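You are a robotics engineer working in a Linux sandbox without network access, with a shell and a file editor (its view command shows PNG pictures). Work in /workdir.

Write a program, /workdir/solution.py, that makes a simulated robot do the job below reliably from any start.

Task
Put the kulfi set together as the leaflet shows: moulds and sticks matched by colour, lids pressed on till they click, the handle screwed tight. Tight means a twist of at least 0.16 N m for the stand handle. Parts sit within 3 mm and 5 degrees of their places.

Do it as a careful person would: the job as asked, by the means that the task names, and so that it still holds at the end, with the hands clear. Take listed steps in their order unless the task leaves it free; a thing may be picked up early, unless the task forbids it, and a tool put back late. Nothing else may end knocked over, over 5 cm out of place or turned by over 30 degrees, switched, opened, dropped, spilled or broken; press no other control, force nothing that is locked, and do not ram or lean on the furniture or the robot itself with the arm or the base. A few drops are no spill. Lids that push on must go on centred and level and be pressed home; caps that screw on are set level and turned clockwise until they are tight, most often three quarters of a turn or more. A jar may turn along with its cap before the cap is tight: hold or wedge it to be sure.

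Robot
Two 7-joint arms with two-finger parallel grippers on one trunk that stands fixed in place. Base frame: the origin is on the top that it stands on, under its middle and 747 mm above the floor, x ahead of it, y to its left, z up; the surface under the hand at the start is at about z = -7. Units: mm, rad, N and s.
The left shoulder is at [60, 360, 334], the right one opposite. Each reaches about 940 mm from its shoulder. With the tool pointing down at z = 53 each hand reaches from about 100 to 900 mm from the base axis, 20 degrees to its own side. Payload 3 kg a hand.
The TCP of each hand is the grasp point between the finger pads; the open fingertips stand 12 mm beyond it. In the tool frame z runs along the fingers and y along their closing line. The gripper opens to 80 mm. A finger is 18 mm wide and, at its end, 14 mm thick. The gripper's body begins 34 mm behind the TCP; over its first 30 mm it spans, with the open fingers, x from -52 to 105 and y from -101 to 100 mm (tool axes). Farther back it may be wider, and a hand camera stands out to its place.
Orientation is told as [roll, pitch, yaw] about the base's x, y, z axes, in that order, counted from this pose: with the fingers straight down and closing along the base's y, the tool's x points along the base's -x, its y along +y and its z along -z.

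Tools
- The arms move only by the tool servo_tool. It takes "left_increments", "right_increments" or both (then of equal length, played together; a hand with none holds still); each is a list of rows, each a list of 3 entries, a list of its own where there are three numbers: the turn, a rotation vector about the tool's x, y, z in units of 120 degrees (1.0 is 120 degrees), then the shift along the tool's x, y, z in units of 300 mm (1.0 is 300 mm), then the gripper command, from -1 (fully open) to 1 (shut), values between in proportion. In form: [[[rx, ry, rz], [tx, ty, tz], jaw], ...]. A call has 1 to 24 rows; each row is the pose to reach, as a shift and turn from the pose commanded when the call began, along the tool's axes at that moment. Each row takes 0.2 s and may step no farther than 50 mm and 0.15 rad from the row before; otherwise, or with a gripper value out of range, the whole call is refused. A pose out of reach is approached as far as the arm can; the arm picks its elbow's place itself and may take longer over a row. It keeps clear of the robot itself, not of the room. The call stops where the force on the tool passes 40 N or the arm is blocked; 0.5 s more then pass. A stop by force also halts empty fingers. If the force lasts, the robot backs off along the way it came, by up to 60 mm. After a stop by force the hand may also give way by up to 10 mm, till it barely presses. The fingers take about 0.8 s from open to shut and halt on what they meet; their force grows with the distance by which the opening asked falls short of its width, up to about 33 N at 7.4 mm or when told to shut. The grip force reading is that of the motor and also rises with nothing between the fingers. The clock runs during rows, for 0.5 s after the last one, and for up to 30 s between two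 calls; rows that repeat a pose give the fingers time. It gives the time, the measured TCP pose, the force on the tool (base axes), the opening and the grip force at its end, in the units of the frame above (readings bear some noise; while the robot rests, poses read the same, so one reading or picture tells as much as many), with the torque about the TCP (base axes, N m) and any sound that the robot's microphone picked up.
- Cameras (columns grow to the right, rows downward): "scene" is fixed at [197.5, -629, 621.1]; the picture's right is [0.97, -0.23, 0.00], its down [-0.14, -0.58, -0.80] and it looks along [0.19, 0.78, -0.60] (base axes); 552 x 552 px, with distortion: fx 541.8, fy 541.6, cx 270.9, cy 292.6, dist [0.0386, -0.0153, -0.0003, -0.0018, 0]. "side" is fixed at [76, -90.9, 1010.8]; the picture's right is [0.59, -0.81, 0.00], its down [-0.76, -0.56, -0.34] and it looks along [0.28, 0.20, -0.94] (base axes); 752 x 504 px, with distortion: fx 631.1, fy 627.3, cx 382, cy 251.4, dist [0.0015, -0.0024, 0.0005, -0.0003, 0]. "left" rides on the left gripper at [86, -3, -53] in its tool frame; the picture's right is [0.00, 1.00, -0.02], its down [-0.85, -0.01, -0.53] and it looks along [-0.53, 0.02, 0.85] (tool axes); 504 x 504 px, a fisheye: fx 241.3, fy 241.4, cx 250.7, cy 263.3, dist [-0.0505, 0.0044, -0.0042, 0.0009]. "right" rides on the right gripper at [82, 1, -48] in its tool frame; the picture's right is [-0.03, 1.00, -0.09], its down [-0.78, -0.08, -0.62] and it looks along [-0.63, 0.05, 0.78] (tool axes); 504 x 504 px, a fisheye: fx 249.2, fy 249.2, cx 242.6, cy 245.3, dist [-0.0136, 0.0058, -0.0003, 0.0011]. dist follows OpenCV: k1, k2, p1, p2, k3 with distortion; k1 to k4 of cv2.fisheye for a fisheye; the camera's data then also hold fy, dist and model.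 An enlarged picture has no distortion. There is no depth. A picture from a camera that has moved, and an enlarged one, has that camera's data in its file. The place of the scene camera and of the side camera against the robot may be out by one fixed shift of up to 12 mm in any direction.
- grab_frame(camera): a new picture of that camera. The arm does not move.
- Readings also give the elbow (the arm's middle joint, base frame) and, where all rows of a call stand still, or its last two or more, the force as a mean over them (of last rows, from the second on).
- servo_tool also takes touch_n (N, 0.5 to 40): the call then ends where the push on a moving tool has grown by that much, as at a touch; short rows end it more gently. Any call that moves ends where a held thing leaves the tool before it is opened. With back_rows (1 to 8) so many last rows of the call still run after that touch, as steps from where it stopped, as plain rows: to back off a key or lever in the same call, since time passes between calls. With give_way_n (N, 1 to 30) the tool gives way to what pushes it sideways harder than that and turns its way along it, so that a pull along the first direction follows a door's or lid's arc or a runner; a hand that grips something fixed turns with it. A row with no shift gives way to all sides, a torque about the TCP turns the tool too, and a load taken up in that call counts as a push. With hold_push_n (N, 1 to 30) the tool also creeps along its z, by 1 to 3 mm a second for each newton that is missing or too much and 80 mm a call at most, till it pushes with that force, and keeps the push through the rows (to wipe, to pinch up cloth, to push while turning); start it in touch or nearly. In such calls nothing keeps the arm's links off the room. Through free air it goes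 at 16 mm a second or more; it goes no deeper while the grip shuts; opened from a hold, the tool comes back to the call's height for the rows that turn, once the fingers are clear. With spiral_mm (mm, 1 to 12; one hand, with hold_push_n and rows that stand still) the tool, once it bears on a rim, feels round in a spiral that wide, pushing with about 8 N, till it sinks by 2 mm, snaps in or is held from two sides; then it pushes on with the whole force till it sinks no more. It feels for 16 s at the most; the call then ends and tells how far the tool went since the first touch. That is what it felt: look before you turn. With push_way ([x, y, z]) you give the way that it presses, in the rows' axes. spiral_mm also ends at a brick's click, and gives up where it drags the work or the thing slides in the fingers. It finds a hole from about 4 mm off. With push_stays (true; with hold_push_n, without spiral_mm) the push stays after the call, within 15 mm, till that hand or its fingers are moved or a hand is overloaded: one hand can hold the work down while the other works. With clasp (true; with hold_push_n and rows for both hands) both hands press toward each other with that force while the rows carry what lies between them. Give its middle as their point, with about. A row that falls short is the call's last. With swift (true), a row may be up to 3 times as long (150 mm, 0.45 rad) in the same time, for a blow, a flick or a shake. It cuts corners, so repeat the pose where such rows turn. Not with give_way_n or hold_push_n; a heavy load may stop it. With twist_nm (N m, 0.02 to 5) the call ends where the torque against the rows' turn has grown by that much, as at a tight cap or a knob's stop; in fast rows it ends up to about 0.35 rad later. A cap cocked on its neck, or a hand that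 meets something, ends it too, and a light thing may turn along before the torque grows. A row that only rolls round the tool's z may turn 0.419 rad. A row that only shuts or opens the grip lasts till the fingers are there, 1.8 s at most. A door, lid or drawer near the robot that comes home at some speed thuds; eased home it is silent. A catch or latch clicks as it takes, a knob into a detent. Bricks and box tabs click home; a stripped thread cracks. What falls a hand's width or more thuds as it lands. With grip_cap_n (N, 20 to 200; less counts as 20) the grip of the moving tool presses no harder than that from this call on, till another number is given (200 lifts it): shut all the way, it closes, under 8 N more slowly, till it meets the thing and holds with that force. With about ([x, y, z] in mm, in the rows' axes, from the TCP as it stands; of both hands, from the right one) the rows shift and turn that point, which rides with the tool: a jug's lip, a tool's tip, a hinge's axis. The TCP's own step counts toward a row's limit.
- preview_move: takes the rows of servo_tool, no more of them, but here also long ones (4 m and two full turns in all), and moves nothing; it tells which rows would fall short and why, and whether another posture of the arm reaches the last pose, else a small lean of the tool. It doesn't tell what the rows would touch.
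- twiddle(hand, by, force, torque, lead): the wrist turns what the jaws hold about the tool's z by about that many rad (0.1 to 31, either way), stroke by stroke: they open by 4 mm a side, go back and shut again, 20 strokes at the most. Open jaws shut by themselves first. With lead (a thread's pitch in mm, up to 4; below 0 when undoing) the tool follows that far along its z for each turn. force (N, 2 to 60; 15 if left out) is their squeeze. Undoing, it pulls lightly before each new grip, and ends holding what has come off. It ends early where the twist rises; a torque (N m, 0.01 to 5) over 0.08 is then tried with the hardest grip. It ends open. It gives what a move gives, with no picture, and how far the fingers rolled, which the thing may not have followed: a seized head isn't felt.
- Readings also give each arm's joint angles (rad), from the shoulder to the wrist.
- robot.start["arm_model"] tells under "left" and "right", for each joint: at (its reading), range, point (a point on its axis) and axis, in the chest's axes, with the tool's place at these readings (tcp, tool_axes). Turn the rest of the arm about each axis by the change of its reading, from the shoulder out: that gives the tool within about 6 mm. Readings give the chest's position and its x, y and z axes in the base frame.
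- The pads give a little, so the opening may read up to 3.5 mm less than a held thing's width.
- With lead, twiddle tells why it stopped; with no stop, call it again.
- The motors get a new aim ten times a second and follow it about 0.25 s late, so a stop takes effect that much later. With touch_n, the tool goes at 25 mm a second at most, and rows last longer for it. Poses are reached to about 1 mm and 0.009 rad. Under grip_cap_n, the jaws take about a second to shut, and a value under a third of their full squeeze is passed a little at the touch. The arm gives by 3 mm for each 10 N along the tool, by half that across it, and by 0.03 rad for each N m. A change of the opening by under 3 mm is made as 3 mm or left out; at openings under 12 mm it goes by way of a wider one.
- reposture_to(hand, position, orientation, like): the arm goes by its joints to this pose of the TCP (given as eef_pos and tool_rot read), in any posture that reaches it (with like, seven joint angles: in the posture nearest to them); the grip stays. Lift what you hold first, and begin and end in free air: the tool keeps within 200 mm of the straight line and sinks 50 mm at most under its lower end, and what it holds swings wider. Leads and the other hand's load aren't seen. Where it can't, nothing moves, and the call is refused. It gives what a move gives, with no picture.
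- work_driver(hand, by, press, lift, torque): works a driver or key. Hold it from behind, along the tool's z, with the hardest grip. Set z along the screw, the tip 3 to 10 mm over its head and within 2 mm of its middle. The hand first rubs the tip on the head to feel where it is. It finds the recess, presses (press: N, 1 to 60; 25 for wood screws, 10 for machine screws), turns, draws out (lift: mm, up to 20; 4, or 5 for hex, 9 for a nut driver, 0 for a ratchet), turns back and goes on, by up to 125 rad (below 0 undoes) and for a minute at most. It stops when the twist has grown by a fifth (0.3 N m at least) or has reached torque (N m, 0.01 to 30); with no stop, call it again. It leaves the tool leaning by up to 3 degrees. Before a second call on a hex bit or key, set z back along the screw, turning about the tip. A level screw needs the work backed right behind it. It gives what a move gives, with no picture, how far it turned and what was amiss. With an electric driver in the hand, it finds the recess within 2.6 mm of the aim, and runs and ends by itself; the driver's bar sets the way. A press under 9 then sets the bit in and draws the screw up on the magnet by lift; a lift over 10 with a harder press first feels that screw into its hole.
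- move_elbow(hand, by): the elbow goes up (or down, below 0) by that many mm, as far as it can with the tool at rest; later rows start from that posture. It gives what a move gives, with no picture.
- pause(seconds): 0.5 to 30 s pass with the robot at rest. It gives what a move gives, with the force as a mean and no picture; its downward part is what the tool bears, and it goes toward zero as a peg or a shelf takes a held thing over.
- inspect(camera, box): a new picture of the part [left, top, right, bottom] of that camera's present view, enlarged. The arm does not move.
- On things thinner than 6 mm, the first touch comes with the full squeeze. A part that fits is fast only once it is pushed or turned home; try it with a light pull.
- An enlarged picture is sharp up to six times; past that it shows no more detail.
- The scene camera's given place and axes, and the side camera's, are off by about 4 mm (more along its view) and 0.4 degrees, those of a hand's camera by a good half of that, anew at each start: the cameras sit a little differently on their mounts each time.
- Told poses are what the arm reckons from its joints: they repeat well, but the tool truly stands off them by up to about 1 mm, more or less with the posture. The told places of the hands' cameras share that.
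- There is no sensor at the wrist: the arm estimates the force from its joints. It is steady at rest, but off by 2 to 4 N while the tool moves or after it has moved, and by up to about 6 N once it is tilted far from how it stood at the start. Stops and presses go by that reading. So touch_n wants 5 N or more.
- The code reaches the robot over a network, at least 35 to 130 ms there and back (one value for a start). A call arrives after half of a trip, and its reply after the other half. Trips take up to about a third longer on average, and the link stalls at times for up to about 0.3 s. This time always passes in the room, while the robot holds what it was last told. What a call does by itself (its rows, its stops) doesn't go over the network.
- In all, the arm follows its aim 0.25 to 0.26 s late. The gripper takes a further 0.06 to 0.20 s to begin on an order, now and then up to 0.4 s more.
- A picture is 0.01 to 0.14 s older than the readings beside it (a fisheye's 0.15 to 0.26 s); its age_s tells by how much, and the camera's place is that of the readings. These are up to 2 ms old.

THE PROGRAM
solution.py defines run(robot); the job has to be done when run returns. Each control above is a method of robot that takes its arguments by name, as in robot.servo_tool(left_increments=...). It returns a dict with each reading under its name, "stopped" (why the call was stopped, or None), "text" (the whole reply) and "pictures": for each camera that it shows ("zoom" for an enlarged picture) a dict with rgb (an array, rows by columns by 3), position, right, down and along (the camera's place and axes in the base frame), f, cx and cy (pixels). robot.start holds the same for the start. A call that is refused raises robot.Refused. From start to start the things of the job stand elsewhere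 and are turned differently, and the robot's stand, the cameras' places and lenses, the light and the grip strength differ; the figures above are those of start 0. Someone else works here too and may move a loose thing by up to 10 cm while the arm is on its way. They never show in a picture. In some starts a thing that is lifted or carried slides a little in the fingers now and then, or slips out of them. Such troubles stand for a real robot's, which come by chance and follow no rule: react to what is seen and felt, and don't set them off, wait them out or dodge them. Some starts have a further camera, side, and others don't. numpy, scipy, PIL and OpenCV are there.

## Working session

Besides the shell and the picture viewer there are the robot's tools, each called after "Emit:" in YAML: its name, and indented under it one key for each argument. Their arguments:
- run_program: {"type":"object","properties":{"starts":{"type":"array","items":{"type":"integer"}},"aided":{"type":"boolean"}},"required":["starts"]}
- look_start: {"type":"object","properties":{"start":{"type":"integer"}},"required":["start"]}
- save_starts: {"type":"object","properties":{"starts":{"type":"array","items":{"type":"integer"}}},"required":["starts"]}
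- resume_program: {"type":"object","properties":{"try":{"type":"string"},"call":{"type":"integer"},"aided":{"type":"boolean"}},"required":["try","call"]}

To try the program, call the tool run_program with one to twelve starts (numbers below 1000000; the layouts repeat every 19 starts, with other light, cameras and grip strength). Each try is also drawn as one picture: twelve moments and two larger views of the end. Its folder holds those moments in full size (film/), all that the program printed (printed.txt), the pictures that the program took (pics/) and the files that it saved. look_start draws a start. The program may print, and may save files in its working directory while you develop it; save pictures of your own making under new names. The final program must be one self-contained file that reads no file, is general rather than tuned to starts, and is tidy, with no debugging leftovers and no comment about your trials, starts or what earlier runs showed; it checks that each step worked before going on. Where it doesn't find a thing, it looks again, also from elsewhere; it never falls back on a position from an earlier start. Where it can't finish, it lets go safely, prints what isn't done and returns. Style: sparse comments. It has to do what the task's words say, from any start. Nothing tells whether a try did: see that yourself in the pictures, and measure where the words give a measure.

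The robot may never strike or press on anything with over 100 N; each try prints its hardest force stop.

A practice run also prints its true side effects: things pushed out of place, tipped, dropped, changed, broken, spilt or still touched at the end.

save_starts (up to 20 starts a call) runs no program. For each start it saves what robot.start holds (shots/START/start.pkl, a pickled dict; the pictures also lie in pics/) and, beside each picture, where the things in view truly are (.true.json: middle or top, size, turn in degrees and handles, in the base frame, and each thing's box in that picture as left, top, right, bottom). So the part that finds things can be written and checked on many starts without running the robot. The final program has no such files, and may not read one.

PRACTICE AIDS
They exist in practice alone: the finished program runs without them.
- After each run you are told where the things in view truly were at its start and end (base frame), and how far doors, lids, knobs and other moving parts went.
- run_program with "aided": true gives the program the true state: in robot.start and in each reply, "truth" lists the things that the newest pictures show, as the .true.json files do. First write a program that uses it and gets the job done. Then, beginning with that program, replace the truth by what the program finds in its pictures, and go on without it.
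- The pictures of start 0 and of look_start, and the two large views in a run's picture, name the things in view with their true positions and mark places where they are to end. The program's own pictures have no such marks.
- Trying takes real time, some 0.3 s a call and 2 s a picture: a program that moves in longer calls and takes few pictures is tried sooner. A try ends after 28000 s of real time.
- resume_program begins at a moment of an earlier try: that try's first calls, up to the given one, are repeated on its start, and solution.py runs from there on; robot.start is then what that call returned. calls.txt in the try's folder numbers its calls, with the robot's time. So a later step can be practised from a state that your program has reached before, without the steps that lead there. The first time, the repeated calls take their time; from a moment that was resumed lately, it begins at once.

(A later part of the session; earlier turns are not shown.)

```bash
cd /workdir && cat dev/b_vision.py
```

```text
# Hue, its tolerance and the least saturation, after white balance.
HUES = {"pink": (340, 22, 0.17), "yellow": (46, 12, 0.3), "green": (128, 36, 0.17), "blue": (218, 16, 0.4)}
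# Typical shifts and turns by which a camera's mount, and a told pose of the arm, are off.
MOUNT_ERROR = np.repeat([2.5, 0.006], 3)
POSE_ERROR = np.repeat([0.4, 0.0012], 3)


def sample(image, pixels):
    flat = pixels.reshape(-1, 2).astype(np.float32)
    grid = np.pad(flat, ((0, -len(flat) % 512), (0, 0))).reshape(-1, 512, 2)
    if not grid.size:
        return np.zeros(pixels.shape[:-1] + image.shape[2:], np.float32)
    values = cv2.remap(image, grid, None, cv2.INTER_LINEAR, borderMode=cv2.BORDER_REPLICATE)
    return values.reshape((-1,) + image.shape[2:])[:len(flat)].reshape(pixels.shape[:-1] + image.shape[2:])


class Camera:
    """A lens, pinhole or fisheye, at a place. The columns of `axes` are right, down and along."""

    def __init__(self, picture, position, axes):
        self.position, self.axes = position, axes
        self.focal = np.array([picture["f"], picture.get("fy", picture["f"])], float)
        self.middle = np.array([picture["cx"], picture["cy"]], float)
        self.fisheye = picture["dist"] if picture.get("model") == "fisheye" else None
        self.size = np.array(picture["rgb"].shape[1::-1])

    def bend(self, angle):
        if self.fisheye is None:
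            return np.tan(np.minimum(angle, 1.5))
        return angle * np.polyval(np.r_[self.fisheye[::-1], 1], angle ** 2)

    def project(self, points):
        local = (points - self.position) @ self.axes
        radius = np.maximum(np.hypot(local[..., 0], local[..., 1]), 1e-9)
        gain = self.bend(np.arctan2(radius, local[..., 2])) / radius
        return self.middle + self.focal * local[..., :2] * gain[..., None]

    def rays(self, pixels):
        flat = (pixels - self.middle) / self.focal
        angles = np.linspace(0, 1.5, 600)
        angle = np.interp(np.linalg.norm(flat, axis=-1), self.bend(angles), angles)[..., None]
        return np.concatenate([unit(flat) * np.sin(angle), np.cos(angle)], axis=-1) @ self.axes.T


class View(Camera):
    """A hand camera's picture. `grey` is the colour that white has in it."""

    def __init__(self, picture, position, axes, tool, opening, grey):
        super().__init__(picture, position, axes)
        self.tool, self.opening = tool, opening
        raw = picture["rgb"].astype(np.float32)
        self.rgb = cv2.GaussianBlur(raw * (grey.mean() / grey).astype(np.float32), (0, 0), 0.8)
        self.hsv = cv2.cvtColor(self.rgb, cv2.COLOR_RGB2HSV)
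        self.free = self.free_pixels(raw)

    def free_pixels(self, raw):
        """1 where the picture shows anything, 0 along its dark border."""
        _, patches = cv2.connectedComponents((cv2.blur(raw.max(2), (5, 5)) < 6).astype(np.uint8))
        corners = patches[[0, 0, -1, -1], [0, -1, 0, -1]]
        lit = (~np.isin(patches, corners[corners > 0])).astype(np.uint8)
        return cv2.erode(lit, np.ones((9, 9)), borderValue=0).astype(np.float32)

    def behind_hand(self, points):
        place, axes = self.tool
        eye = (self.position - place) @ axes
        way = (points - self.position) @ axes + 1e-9
        hidden = np.zeros(points.shape[:-1], bool)
        for low, high in hand_boxes(self.opening):
            a, b = (low - 1.2 - eye) / way, (high + 1.2 - eye) / way
            enter, leave = np.minimum(a, b).max(-1), np.maximum(a, b).min(-1)
            hidden |= (enter < leave) & (enter < 1) & (leave > 0)
        return hidden

    def mask_hand(self, held=()):
        """Takes the hand and what it holds out of `free`, for pictures of things that all lie beyond them."""
        pixels = np.stack(np.meshgrid(*[np.arange(1.5, n, 4) for n in self.size]), axis=-1)
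        hand = self.behind_hand(self.position + 300 * self.rays(pixels)).astype(np.uint8)
        for part in held:
            cv2.fillConvexPoly(hand, cv2.convexHull((self.project(part.hull()) / 4).astype(np.int32)), 1)
        hand = cv2.resize(cv2.dilate(hand, np.ones((3, 3))), self.free.shape[::-1])
        self.free = self.free * (1 - hand)

    def mask(self, colour, least=0.0, slack=1.0):
        hue, saturation, value = cv2.split(self.hsv)
        if colour == "white":
            return ((saturation < 0.16 * slack) & (value > 40)).astype(np.float32)
        middle, width, floor = HUES[colour]
        near = np.abs((hue - middle + 180) % 360 - 180) < width * slack
        return (near & (saturation > max(floor, least) / slack) & (saturation * value > 5)).astype(np.float32)

    def shows(self, points, own, blockers):
        shown = (sample(self.free, self.project(points)) > 0.99) & ~self.behind_hand(points)
        steps = np.r_[0.4, 0.8, 1.3, np.arange(2, 12), np.arange(12, 200, 2.5)]
        steps = np.minimum(steps, np.linalg.norm(self.position - points, axis=1)[:, None])
        way = unit(self.position - points)
        for body, grow in [(b, -0.12) for b in own] + [(b, 0.0) for b in blockers]:
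            miss = np.linalg.norm(np.cross(body.centre - points, way), axis=1)
            rows = np.flatnonzero(shown & (miss < np.hypot(body.radius, body.height / 2)))
            path = points[rows, None] + steps[rows, :, None] * way[rows, None]
            shown[rows] = ~body.contains(path, grow).any(1)
        return shown

    def edges(self, thing, blockers, reach):
        """The strongest edges across the outline: its points and normals, their offsets in mm and weights."""
        points, tangents, colours = thing.outline(self.position)
        keep = self.shows(points, thing.solids(), blockers)
        points, tangents, colours = points[keep], tangents[keep], colours[keep]
        normals = unit(np.cross(tangents, points - self.position))
        pixel = self.pixel_size(thing.centre)
        step = pixel / 2
        offsets = np.arange(-reach - 3 * pixel, reach + 3 * pixel, step)
        lines = points[:, None] + normals[:, None] * offsets[:, None]
        strips = [self.project(lines + tangents[:, None] * pixel * k) for k in (0, -1.5, 1.5)]
        profile = np.mean([sample(self.rgb, strip) for strip in strips], axis=0)
        slope = np.linalg.norm(profile[:, 2:] - profile[:, :-2], axis=-1)
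        before, here, after = slope[:, :-2], slope[:, 1:-1], slope[:, 2:]
        place = offsets[2:-2] + step * np.clip((after - before) / (2 * (2 * here - before - after) + 1e-6), -1, 1)
        tinted = np.zeros(profile.shape[:2], np.float32)
        for colour in set(colours):
            near = cv2.dilate(self.mask(colour, slack=1.3), np.ones((5, 5)))
            tinted[colours == colour] = sample(near * self.free, strips[0][colours == colour])
        weight = np.maximum(here - 0.8, 0)
        weight = weight / (weight + 3) * ((here >= before) & (here > after)) * tinted[:, 2:-2]
        best = np.argsort(-weight, axis=1)[:, :6]
        return points, normals, np.take_along_axis(place, best, 1), np.take_along_axis(weight, best, 1)

    def pixel_size(self, point):
        across = unit(np.cross(point - self.position, self.axes[:, 1]))
        return 1 / np.linalg.norm(self.project(point + across) - self.project(point))


def freedom(shift, spin, axes=np.eye(3)):
    """Typical errors along and about three axes, as rows of (shift, turn)."""
    rows = np.zeros((6, 6))
    rows[:3, :3], rows[3:, 3:] = (axes * shift).T, (axes * spin).T
    return rows[np.r_[shift, spin] > 0]


def fit_outline(view, thing, moves, blockers=(), pivot=None):
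    """Moves `thing` until its outline lies on the picture's edges. Also gives the share that does."""
    pivot = thing.centre if pivot is None else pivot
    fine = max(0.15, 0.7 * view.pixel_size(thing.centre))
    spread = np.linalg.norm(moves[:, :3], axis=1).max() + 50 * np.linalg.norm(moves[:, 3:], axis=1).max()
    random = np.random.default_rng(0)
    state = np.zeros(len(moves))

    def placed():
        twist = state @ moves
        return thing.moved(twist[:3], twist[3:], pivot)

    for reach in (min(2.5 * spread, 14) + 1, 3.0, 1.2):
        points, normals, offsets, weights = view.edges(placed(), blockers, reach)
        if len(points) < 25:
            return thing, 0.0
        slopes = np.c_[normals, np.cross(points - pivot, normals)] @ moves.T
        offsets = offsets + (slopes @ state)[:, None]
        if reach > 3:
            pool = state[None]
            for width, blur in ((1.2, spread / 4), (0.35, spread / 8), (0.12, spread / 16)):
                tries = pool[random.integers(len(pool), size=700)] + width * random.normal(size=(700, len(moves)))
                miss = (offsets - (tries @ slopes.T)[..., None]).astype(np.float32) / max(blur, 2 * fine)
                score = (weights / (1 + miss ** 2)).max(-1).mean(-1) - 0.002 * (tries ** 2).sum(1)
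                pool = tries[np.argsort(-score)[:20]]
            state = pool[0]
        for blur in np.array([3, 3, 2, 2, 1.5, 1.2, 1.2]) * fine:
            miss = offsets - (slopes @ state)[:, None]
            trust = weights * np.exp(-0.5 * (miss / blur) ** 2)
            rows, best = np.arange(len(points)), trust.argmax(1)
            weighted = slopes.T * trust[rows, best] / (3 * fine) ** 2
            state = np.linalg.solve(weighted @ slopes + np.eye(len(moves)), weighted @ offsets[rows, best])
    miss = np.abs(offsets - (slopes @ state)[:, None])
    return placed(), float(((miss < 2 * fine) & (weights > 0.25)).any(1).mean())


def ground_grid(bounds, step, height):
    xs, ys = (np.arange(low, high, step) for low, high in bounds)
    return np.stack(np.meshgrid(xs, ys, [height], indexing="ij"), axis=-1)[:, :, 0]


def search_stand(view, bounds, known=None):
    """The likeliest place of the six coloured rings in one picture."""
    step = 2.5
    table, scale = (known.foot[2], known.scale) if known else (-5.0, 1.04)
    grid = ground_grid(bounds, step, table + scale * PLATE_HEIGHT)
    pixels = view.project(grid)
    radius = step * np.hypot(*np.mgrid[-14:15, -14:15]) / scale
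    ring, outside = (radius > RING_INNER - 1) & (radius < RING_OUTER + 1), (radius > 29) & (radius < 33)
    if not known or not known.fitted:
        outside = outside | (radius < 13)
    kernel = (ring / ring.sum() - 0.7 * outside / outside.sum()).astype(np.float32)
    pad = 32
    votes = {colour: np.pad(cv2.filter2D(sample(view.mask(colour) * view.free, pixels), -1, kernel), pad)
             for colour in RING_COLOURS}
    votes[None] = np.max(list(votes.values()), axis=0)
    colours = known.colours if known else [None] * 6
    yaws = known.yaw + np.radians(np.arange(-88, 89, 4)) if known else np.radians(np.arange(0, 60, 3))
    rows, columns = grid.shape[:2]
    best = (-np.inf,)
    for size in (scale,) if known else scale * np.arange(0.88, 1.13, 0.04):
        for yaw in yaws:
            cells = pad + np.rint(size * RING_PITCH / step * heading(yaw + np.arange(6) * np.pi / 3)).astype(int)
            total = sum(votes[c][i:i + rows, j:j + columns] for c, (i, j, _) in zip(colours, cells))
            if total.max() > best[0]:
                best = total.max(), np.unravel_index(total.argmax(), total.shape), cells, yaw, size
    _, (row, column), cells, yaw, size = best
    if not known:
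        colours = [max(RING_COLOURS, key=lambda c: votes[c][row + i, column + j]) for i, j, _ in cells]
    stand = Stand(grid[row, column] - size * PLATE_HEIGHT * UP, yaw, size, colours)
    if known:
        stand.fitted = known.fitted
    return stand


class PartSearch:
    """Scores places for one sort of part against several pictures."""

    HEAD_FROM = {"stick": 75.01, "handle": 68}
    LEAST_SATURATION = {"yellow": 0.58, "pink": 0.27, "green": 0.28}

    def __init__(self, views, model, blockers):
        self.views, self.model, self.blockers = views, model, blockers
        head = model.levels >= model.scale * self.HEAD_FROM.get(model.kind, 0)
        self.radii, self.levels = model.radii[head], model.levels[head]
        self.middle = (self.levels[0] + self.levels[-1]) / 2
        self.fill, self.contrast = [], []
        for view in views:
            fill = contrast = view.mask(model.colour, self.LEAST_SATURATION.get(model.colour, 0))
            if model.colour == "white":
                contrast = np.log(view.rgb.min(2) + 10) / 0.3
                around = cv2.morphologyEx(contrast, cv2.MORPH_OPEN, np.ones((51, 51)))
                fill = cv2.morphologyEx(fill * (contrast > around + 0.5), cv2.MORPH_CLOSE, np.ones((5, 5)))
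            self.fill.append(fill)
            self.contrast.append(contrast)

    def unblocked(self, view, heads):
        path = heads[:, None] + np.arange(5, 200, 8.0)[:, None] * unit(view.position - heads)[:, None]
        clear = sample(view.free, view.project(heads)) > 0.5
        for body in self.blockers:
            clear &= ~body.contains(path, 0).any(1)
        return clear

    def score(self, heads, axes):
        angles = np.linspace(0, 2 * np.pi, 14, endpoint=False)[:, None]
        first = 0.35 if self.model.kind == "stick" else 0.1
        spine = np.linspace(first, 0.95, 10)[:, None] * self.model.height - self.middle
        scores = []
        for view, fill, contrast in zip(self.views, self.fill, self.contrast):
            way = unit(heads - view.position)
            side = unit(np.cross(way, axes + 1e-4))
            out = np.cos(angles) * side[:, None] + np.sin(angles) * np.cross(way, side)[:, None]
            along = (out * axes[:, None]).sum(-1, keepdims=True)
            flat = out - along * axes[:, None]
            extreme = (along * self.levels + np.linalg.norm(flat, axis=-1, keepdims=True) * self.radii).argmax(-1)
            rim = (heads[:, None] + (self.levels[extreme] - self.middle)[..., None] * axes[:, None]
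                   + self.radii[extreme][..., None] * unit(flat))
            inner = view.project(rim - 1.5 * out + 2.5 * unit(heads[:, None] - rim))
            outer = view.project(rim + 3.5 * out)
            core = view.project(heads[:, None] + spine * axes[:, None])
            if self.model.kind == "lid":
                core = view.project(0.6 * rim + 0.4 * heads[:, None])
            edge = sample(fill, inner) * np.clip(sample(contrast, inner) - sample(contrast, outer), 0, 1)
            free_edge, free_core = sample(view.free, outer), sample(view.free, core)
            value = (0.6 * (edge * free_edge).sum(1) / (free_edge.sum(1) + 1e-3)
                     + 0.4 * (sample(fill, core) * free_core).sum(1) / (free_core.sum(1) + 1e-3))
            scores.append(np.where((free_edge.mean(1) > 0.7) & self.unblocked(view, heads), value, -1))
        scores = -np.sort(-np.array(scores), axis=0)[:3]
        weights = (scores >= 0) * np.array([1, 1, 0.5])[:len(scores), None]
        return (scores * weights).sum(0) / np.maximum(weights.sum(0), 1.7)

    def candidates(self, bounds, foot_height, elevation):
        """Best places, as (score, body), for the part with its axis at that angle above the level."""
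        heads = ground_grid(bounds, 4, foot_height + self.middle * np.sin(elevation)).reshape(-1, 3)
        hits = 0
        for view, fill in zip(self.views, self.fill):
            width = max(int(self.radii.max() / view.pixel_size(view.position - 330 * UP)), 1)
            hits = hits + (sample(cv2.blur(fill, (width, width)) * view.free, view.project(heads)) > 0.6)
        heads = heads[hits >= 2]
        turns = np.radians(np.arange(0, 360, 20.0)) if np.cos(elevation) > 0.01 else np.zeros(1)
        tries = np.c_[np.repeat(heads, len(turns), axis=0), np.tile(turns, len(heads))]

        def axes(rows):
            return np.cos(elevation) * heading(rows[..., 3]) + np.sin(elevation) * UP

        found = []
        scores = self.score(tries[:, :3], axes(tries)) if len(tries) else np.zeros(1)
        nudges = np.stack(np.meshgrid(*[[-2, -1, 0, 1, 2]] * 2, [0], [-0.12, -0.06, 0, 0.06, 0.12]), -1).reshape(-1, 4)
        while scores.max() > 0.35 and len(found) < 12:
            near = tries[scores.argmax()] + nudges
            values = self.score(near[:, :3], axes(near))
            best = near[values >= values.max() - 0.02].mean(0)
            found.append((values.max(), self.model.at(best[:3] - self.middle * axes(best), axes(best))))
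            scores[np.linalg.norm(tries[:, :3] - best[:3], axis=1) < max(self.radii.max(), 14)] = 0
        return found


def find_parts(views, wanted, stand, bounds):
    """The loose parts, the clearest first, so that the rest is searched for behind them."""
    missing, found = Counter(wanted), []
    for least in (0.85, 0.62):
        for kind, colour in +missing:
            search = PartSearch(views, Body(kind, colour, stand.scale, stand.foot), stand.solids() + found)
            options = search.candidates(bounds, stand.foot[2] + TRAY_FLOOR, np.pi / 2)
            for score, part in sorted(options, key=lambda option: -option[0]):
                taken = any(body.contains(part.hull(), -3).any() for body in stand.solids() + found)
                if score >= least and missing[kind, colour] and not taken:
                    found.append(part)
                    missing[kind, colour] -= 1
    return found


def adjust(stand, sightings):
    """Fits the stand and both cameras' errors to sightings (camera, view, ring centres as seen)."""

    def model(state):
        return Stand(stand.foot + state[:3], stand.yaw + state[3] / 100, stand.scale + state[4] / 100, stand.colours)

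    def misses(state):
        centres, rows = model(state).ring_centres(), [state[:5] / 30, state[5:]]
        errors = state[5:].reshape(-1, 6)
        for (camera, view, seen), wobble in zip(sightings, errors[2:]):
            error = errors[camera] * MOUNT_ERROR + wobble * POSE_ERROR
            rays = unit(((centres - view.position) @ view.axes - error[:3]) @ turn(error[3:]))
            rows.append((rays - unit((seen - view.position) @ view.axes)).ravel() / 0.0006)
        return np.concatenate(rows)

    state = least_squares(misses, np.zeros(17 + 6 * len(sightings)), loss="soft_l1", f_scale=2).x
    return model(state), state[5:17].reshape(2, 6) * MOUNT_ERROR


def roughness(views, grid, radius):
    """For each point of a 2 mm grid on the table, the strongest edge near it in the view that shows the fewest."""
    disc = cv2.getStructuringElement(cv2.MORPH_ELLIPSE, (int(radius) | 1,) * 2)
    least = np.full(grid.shape[:2], np.inf)
    for view in views:
        pixels = view.project(grid)
        ground = cv2.GaussianBlur(np.log(sample(view.rgb, pixels) + 25), (0, 0), 1)
        edge = np.hypot(*np.gradient(ground, axis=(0, 1))).max(2)
        edge[(sample(view.free, pixels) < 1) | (unit(view.position - grid)[..., 2] < 0.7)] = 1
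        least = np.minimum(least, cv2.dilate(edge, disc))
    return least
```

```bash
cd /workdir && cat dev/c_arm.py dev/d_plan.py
```

```text
class Chain:
    """An arm's joints. It tells which poses the arm reaches with its elbow up."""

    def __init__(self, model, chest):
        self.home = np.array(model["at"])
        self.low, self.high = np.array(model["range"]).T
        self.points, self.lines = np.array(model["point"]) + chest, unit(np.array(model["axis"]))
        self.tcp, self.tool = np.array(model["tcp"]) + chest, np.array(model["tool_axes"]).T
        self.shoulder = self.points[0]

    def forward(self, joints):
        """Tool places and axes, and the joints' points and lines, for rows of joint angles."""
        rotation, shift = np.tile(np.eye(3), (len(joints), 1, 1)), np.zeros((len(joints), 3))
        points, lines = [], []
        for point, line, angles in zip(self.points, self.lines, (joints - self.home).T):
            points.append(rotation @ point + shift)
            lines.append(rotation @ line)
            rotation = rotation @ turn(np.outer(angles, line))
            shift = points[-1] - rotation @ point
        return rotation @ self.tcp + shift, rotation @ self.tool, np.stack(points, 1), np.stack(lines, 1)

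    def inverse(self, places, axes):
        """Joint angles for the poses, and the ease of each: below 0 is out of reach, 1 is far from all limits."""
        centring = np.array([0, 0, 40, 0, 10, 0])
        aim = places - 200 * axes[:, :, 2] - self.shoulder
        joints = np.tile([0, 0.1, 0, 2.2, 0, 0.9, (self.low[6] + self.high[6]) / 2], (len(places), 1))
        joints[:, 0] = self.lines[0, 2] * np.arctan2(aim[:, 1], aim[:, 0])
        for _ in range(14):
            place, tool, points, lines = self.forward(joints)
            miss = np.c_[places - place, 200 * (axes - tool)[:, :, 2]]
            slopes = np.dstack([np.cross(lines, place[:, None] - points),
                                200 * np.cross(lines, tool[:, None, :, 2])])[:, :6]
            pull = slopes @ miss[..., None] - (centring * joints[:, :6])[..., None]
            step = np.linalg.solve(slopes @ slopes.swapaxes(1, 2) + np.diag(centring + 5), pull)[..., 0]
            joints[:, :6] += step / np.maximum(np.abs(step).max(1, keepdims=True) / 0.4, 1)
        rest = tool.swapaxes(1, 2) @ axes
        joints[:, 6] += np.arctan2(rest[:, 1, 0], rest[:, 0, 0]) * np.sign(self.lines[6] @ self.tool[:, 2])
        wrist = np.linalg.norm((points[:, 5] - self.shoulder)[:, :2], axis=1)
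        spare = np.minimum(joints - self.low, self.high - joints)
        ease = np.min([(wrist - 222) / 40, (670 - wrist) / 50, (joints[:, 5] + 0.2) / 0.3,
                       (0.7 - np.abs(joints[:, 2])) / 0.3, (1.4 - np.abs(joints[:, 4])) / 0.5,
                       (spare[:, [0, 1, 6]].min(1) - 0.3) / 0.4], axis=0)
        return joints, np.where(np.linalg.norm(miss, axis=1) < 1, np.minimum(ease, 1), -1)


def box_points(low, high, spacing):
    """Points on the faces of a box."""
    counts = np.ceil((high - low) / spacing).astype(int) + 1
    points = np.stack(np.meshgrid(*map(np.linspace, low, high, counts)), axis=-1).reshape(-1, 3)
    return points[((points == low) | (points == high)).any(1)]


def picture_pose(picture):
    axes = np.c_[picture["right"], picture["down"], picture["along"]]
    return np.array(picture["position"], float), turn(rotvec(axes))


class Arm:
    """One arm with its gripper and camera. `place` and `axes` follow the pose that is commanded."""

    def __init__(self, robot, side):
        self.robot, self.side = robot, side
        self.chain = Chain(robot.start["arm_model"][side], np.array(robot.start["chest position"]))
        self.outward = np.sign(self.chain.shoulder[1])
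        self.read(robot.start)
        self.place, self.axes = self.measured
        self.opening = 80.0
        self.held = self.grip = None
        self.lens = robot.start["pictures"][side]
        position, axes = picture_pose(self.lens)
        self.eye, self.eye_axes = self.axes.T @ (position - self.place), self.axes.T @ axes
        self.eye_error = np.zeros(6)

    def read(self, reply):
        self.reply = reply
        self.measured = (np.array(reply[self.side + "_eef_pos"], float),
                         Rotation.from_euler("xyz", reply[self.side + "_tool_rot"]).as_matrix() @ TOOL_DOWN)
        self.width, self.joints = reply[self.side + "_width"], np.array(reply[self.side + "_joint angles"])

    def surface(self, opening):
        """Points on the fingers and on the rest of the hand, in the tool frame."""
        boxes = hand_boxes(opening)
        fingers = [box_points(low, high, 6) for low, high in boxes[:8]]
        rest = [box_points(low, high, 11) for low, high in boxes[8:]]
        housing = self.eye - 12 * self.eye_axes[:, 2]
        rest.append(housing + box_points(np.full(3, -14.0), np.full(3, 14.0), 7) @ self.eye_axes.T)
        rest += [box_points(point - 7, point + 7, 14) for point in np.linspace([30, 0, -92], housing, 7)]
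        rest += [circle(-UP * back, UP, 50, 20)[0] for back in range(130, 261, 26)]
        return np.vstack(fingers), np.vstack(rest)

    def carried(self, pose=None):
        """The held part in the base frame."""
        place, axes = pose or (self.place, self.axes)
        return self.held.at(place + axes @ self.held.foot, axes @ self.held.axis)

    def attach(self, part, pose):
        place, axes = pose
        self.held = part.at(axes.T @ (part.foot - place), axes.T @ part.axis)

    def send(self, poses, **options):
        """Plays one call's rows. Tells whether it was stopped."""
        rows = [[(rotvec(self.axes.T @ axes) / np.radians(120)).tolist(),
                 (self.axes.T @ (place - self.place) / 300).tolist(), 1 - float(self.opening) / 40]
                for place, axes in poses]
        self.read(self.robot.servo_tool(**{self.side + "_increments": rows}, **options))
        stopped = bool(self.reply["stopped"])
        self.place, self.axes = self.measured if stopped else poses[-1]
        if self.held and self.width < self.grip.width / 2:
            lost, self.held = self.held, None
            raise Trouble(f"the {lost} slipped out of the fingers")
        return stopped

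    def line(self, place, axes, step=40.0):
        spin = rotvec(axes @ self.axes.T)
        count = int(1.5 * max(np.linalg.norm(place - self.place) / step, np.linalg.norm(spin) / 0.14)) + 1
        return [(self.place + share * (place - self.place), turn(share * spin) @ self.axes) for share in eased(count)]

    def follow(self, poses):
        """Moves through free air and checks that the hand arrived."""
        for first in range(0, len(poses), 22):
            if self.send(poses[first:first + 22]):
                raise Trouble(f"the {self.side} arm was stopped: {self.reply['stopped']}")
            shift, spin = self.measured[0] - self.place, rotvec(self.measured[1] @ self.axes.T)
            if np.linalg.norm(shift) > 8 or np.linalg.norm(spin) > 0.06:
                self.place, self.axes = self.measured
                raise Trouble(f"the {self.side} arm fell short")
            self.place, self.axes = self.place + 0.4 * shift, turn(0.3 * spin) @ self.axes

    def move(self, place, axes=None, step=40.0):
        self.follow(self.line(place, self.axes if axes is None else axes, step))

    def feel(self, place, force=8.0, gentle=0.0):
        """Goes straight to `place`, slowly over the last `gentle` mm. Tells whether a touch ended the move."""
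        start, axes = self.place, self.axes
        length, way = np.linalg.norm(place - start), unit(place - start)
        quick = max(length - gentle, 0)
        marks = np.r_[np.linspace(0, quick, int(np.ceil(quick / 45)) + 1)[1:],
                      np.linspace(quick, length, min(int((length - quick) / 1.3), 15) + 2)[1:]]
        touched = self.send([(start + mark * way, axes) for mark in marks], touch_n=force)
        if touched:
            self.place, self.axes = start + way * (way @ (self.measured[0] - start)), axes
        return touched

    def raise_elbow(self):
        """Brings the elbow back over the line from shoulder to wrist if it has swung aside."""
        shoulder, elbow, wrist = self.chain.forward(self.joints[None])[2][0, [0, 3, 5]]
        if abs((elbow - shoulder) @ unit(np.cross(wrist - shoulder, UP))) > 130:
            self.read(self.robot.move_elbow(hand=self.side, by=300))

    def set_jaws(self, opening):
        self.opening = opening
        self.send([(self.place, self.axes)] * 2)

    def view(self, picture):
        position, axes = picture_pose(picture)
        tool = axes @ self.eye_axes.T
        grey = np.median(self.lens["rgb"][GRIPPER_IN_PICTURE].reshape(-1, 3), axis=0) + 1
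        return View(picture, position + axes @ self.eye_error[:3], axes @ turn(self.eye_error[3:]),
                    (position - tool @ self.eye, tool), self.width, grey)

    def settle(self):
        self.read(self.robot.pause(seconds=0.6))

    def look(self):
        """The camera's whole view, once the arm is still."""
        self.settle()
        self.lens = self.robot.grab_frame(camera=self.side)["pictures"][self.side]
        return self.view(self.lens)

    def zoom(self, *things):
        """An enlarged view of these things."""
        place, axes = self.measured
        camera = Camera(self.lens, place + axes @ self.eye, axes @ self.eye_axes)
        points = np.vstack([thing.hull() for thing in things])
        pixels = camera.project(points[:, None] + 7 * np.vstack([np.eye(3), -np.eye(3)])).reshape(-1, 2)
        half = np.clip(np.ptp(pixels, axis=0).max() / 2, 36, 200)
        middle = np.clip((pixels.min(0) + pixels.max(0)) / 2, half, camera.size - half - 1)
        box = [int(v) for v in np.r_[middle - half, middle + half]]
        return self.view(self.robot.inspect(camera=self.side, box=box)["pictures"]["zoom"])


# The tool's z, `depth` beyond the TCP, crosses the part's axis `level` above its foot at the angle `lean`.
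# A final grip can bring the part home; the others only serve to set it down elsewhere.
Grip = namedtuple("Grip", "level depth lean width final")
Approach = namedtuple("Approach", "cost place axes")
Transfer = namedtuple("Transfer", "cost arm grip part start")
GRASP_PLAY, RELEASE_PLAY = 7.0, 3.0
FINGERTIP, PAD_MIDDLE = 12.0, 3.3


def grips(part):
    scale, top = part.scale, part.height
    leans = np.radians([0, 12, -12, 24, -24, 36, -36, 48, -48])
    if part.kind == "lid":
        by_boss = Grip(12.3 * scale + 0.5, FINGERTIP, 0.0, 14 * scale, True)
        return [by_boss] + [Grip(2 + 4 * np.cos(lean) + 9 * abs(np.sin(lean)), 8.0, lean, 2 * part.radius, False)
                            for lean in leans]
    level, width = {"handle": (top - 14 * scale, 2 * part.radius), "mould": (top - 7, 2 * part.radius),
                    "stick": (top - 18 * scale, 13 * scale)}[part.kind]
    return [Grip(level, PAD_MIDDLE, lean, width, part.kind != "handle" or lean == 0) for lean in leans]


class Relief:
    """Height maps, in 1 mm cells, of the things on the table, with the limits of the work area round `middle`."""

    CORNER, SHAPE = np.array([0, -1000]), (800, 2000)
    MARGINS = (0.5, 1.8, 3, 5, 8, 13)
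    PENALTIES = np.array([np.inf, 8, 4.5, 2.5, 1.2, 0.4, 0])
    HALF_WIDTH, FAR = 590, 145
    ROBOT = np.array([(60, 360, 115), (60, -360, 115), (0, 0, 120), (-1000, 0, 1050)])

    def __init__(self, middle, bodies, far=0.0):
        self.middle, self.bodies, self.layers = middle, bodies, {}
        self.far = max(middle[0] + self.FAR, far)

    def layer(self, beside, above):
        if (beside, above) not in self.layers:
            discs = []
            for body in self.bodies:
                levels = np.union1d(body.levels, np.arange(0, body.height, 6))
                radii = np.interp(levels, body.levels, body.radii)
                centres = body.foot + np.outer(levels, body.axis)
                discs.append(np.c_[centres[:, :2] - self.CORNER, radii + beside,
                                   centres[:, 2] + radii * np.hypot(*body.axis[:2]) + above])
            heights = np.full(self.SHAPE, self.middle[2], np.float32)
            for x, y, radius, top in sorted(np.vstack(discs), key=lambda disc: disc[3]):
                cv2.circle(heights, (round(y), round(x)), round(radius), float(top), -1)
            self.layers[beside, above] = heights.ravel()
        return self.layers[beside, above]

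    def cells(self, points):
        x, y = np.moveaxis(np.rint(points[..., :2] - self.CORNER).astype(int), -1, 0)
        return np.ravel_multi_index((x, y), self.SHAPE, mode="clip")

    def backdrop(self, points):
        """A slope that lies over the leaflet, which leans back behind the stand."""
        return self.middle[2] + np.clip((points[..., 0] - self.far) / 0.4, 0, 260)

    def admits(self, points):
        """Whether each set of points keeps off the robot's columns and the sides of the work area."""
        clear = [(np.hypot(points[..., 0] - x, points[..., 1] - y) > radius).all(-1) for x, y, radius in self.ROBOT]
        return np.all(clear, axis=0) & (np.abs(points[..., 1] - self.middle[1]).max(-1) < self.HALF_WIDTH)

    def headroom(self, points):
        """How far each set of points has to rise to pass well over everything near it."""
        needed = np.maximum(self.layer(100, 15)[self.cells(points)], self.backdrop(points) + 15)
        return (needed - points[..., 2]).max(-1)

    def penalty(self, fingers, rest):
        """The cost of the hand's nearness to things, for each of several poses."""
        points = np.concatenate([fingers, rest], axis=1)
        cells, heights = self.cells(points), points[..., 2]
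        kept = sum((self.layer(margin, margin)[cells] < heights).all(1) for margin in self.MARGINS)
        over_slope = np.where(points[..., 0] > self.far - 20, heights - self.backdrop(points), np.inf).min(1)
        inside = (over_slope > 0) & (rest[..., 2].min(1) > self.middle[2] + 22) & self.admits(rest)
        return np.where(inside, self.PENALTIES[kept] + np.clip(1 - over_slope / 80, 0, 1), np.inf)


class Planner:
    """Chooses arms, grips and tool poses for one state of the table."""

    def __init__(self, arms, middle, bodies, failures):
        self.arms, self.middle, self.bodies, self.failures = arms, middle, bodies, failures
        self.approaches = {}

    def relief(self, part):
        others = [body for body in self.bodies if body is not part
                  and (body.kind == "plate" or np.linalg.norm((body.centre - part.centre)[:2]) > 8)]
        return Relief(self.middle, others, part.centre[0] + 30)

    def weigh(self, arm, part, grip, relief):
        spins = np.radians(np.arange(0, 360, 7.5 if part.upright else 180)) + np.arctan2(part.axis[1], part.axis[0])
        axes = turn(swing(UP, part.axis)) @ turn(np.outer(spins, UP)) @ tool_axes(0, grip.lean)
        places = part.foot + grip.level * part.axis - grip.depth * axes[:, :, 2]
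        joints, ease = arm.chain.inverse(places, axes)
        for other in set(self.arms) - {arm}:
            for offset, least in ((-207 * UP, 262), (arm.eye, 165)):
                away = np.linalg.norm((places + axes @ offset - other.chain.shoulder)[:, :2], axis=1)
                ease = np.minimum(ease, (away - least) / 40)
        cost = np.where(ease > 0, 1.5 * (1 - ease) ** 2 + 0.15 * np.abs(joints[:, 6]) + abs(grip.lean), np.inf)
        rows = np.flatnonzero(ease > 0)
        play = GRASP_PLAY if part in self.bodies else RELEASE_PLAY
        if len(rows):
            cost[rows] += relief.penalty(*(places[rows, None] + points @ axes[rows].swapaxes(1, 2)
                                           for points in arm.surface(grip.width + play)))
        for culprit, failed in self.failures:
            alike = np.exp(-((axes - failed.axes) ** 2).sum((1, 2)))
            cost += (culprit is arm) * (np.linalg.norm(places - failed.place, axis=1) < 25) * (1 + 4 * alike)
        best = cost.argmin()
        return Approach(cost[best], places[best], axes[best])

    def options(self, part, pairs):
        """The best approach to the part for each pair of arm and grip."""
        relief = self.relief(part)
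        for arm, grip in pairs:
            if (arm, part, grip) not in self.approaches:
                self.approaches[arm, part, grip] = self.weigh(arm, part, grip, relief)
        return [self.approaches[arm, part, grip] for arm, grip in pairs]

    def transfer(self, part, goals, final):
        """The cheapest way to bring the part to one of the goals, which map places to their further cost."""
        pairs = [(arm, grip) for arm in self.arms for grip in grips(part) if grip.final or not final]
        best = Transfer(np.inf, None, None, part, None)
        starts = self.options(part, pairs)
        for goal, further in goals.items():
            for (arm, grip), start, end in zip(pairs, starts, self.options(goal, pairs)):
                if start.cost + end.cost + further < best.cost:
                    best = Transfer(start.cost + end.cost + further, arm, grip, part, start)
        return best

    def stopovers(self, spots, seats):
        """The cost of going on to a seat from each spot that allows it."""
        costs = {spot: 4 + self.transfer(spot, seats, True).cost for spot in spots}
        return {spot: cost for spot, cost in costs.items() if cost < np.inf}

    def delivery(self, arm, goals):
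        """The cheapest goal for the part that the arm holds, as (cost, goal, approach)."""
        ends = [(self.options(goal, [(arm, arm.grip)])[0], goal) for goal in goals]
        return min([(end.cost + goals[goal], goal, end) for end, goal in ends] + [(np.inf, None, None)],
                   key=lambda option: option[0])
```

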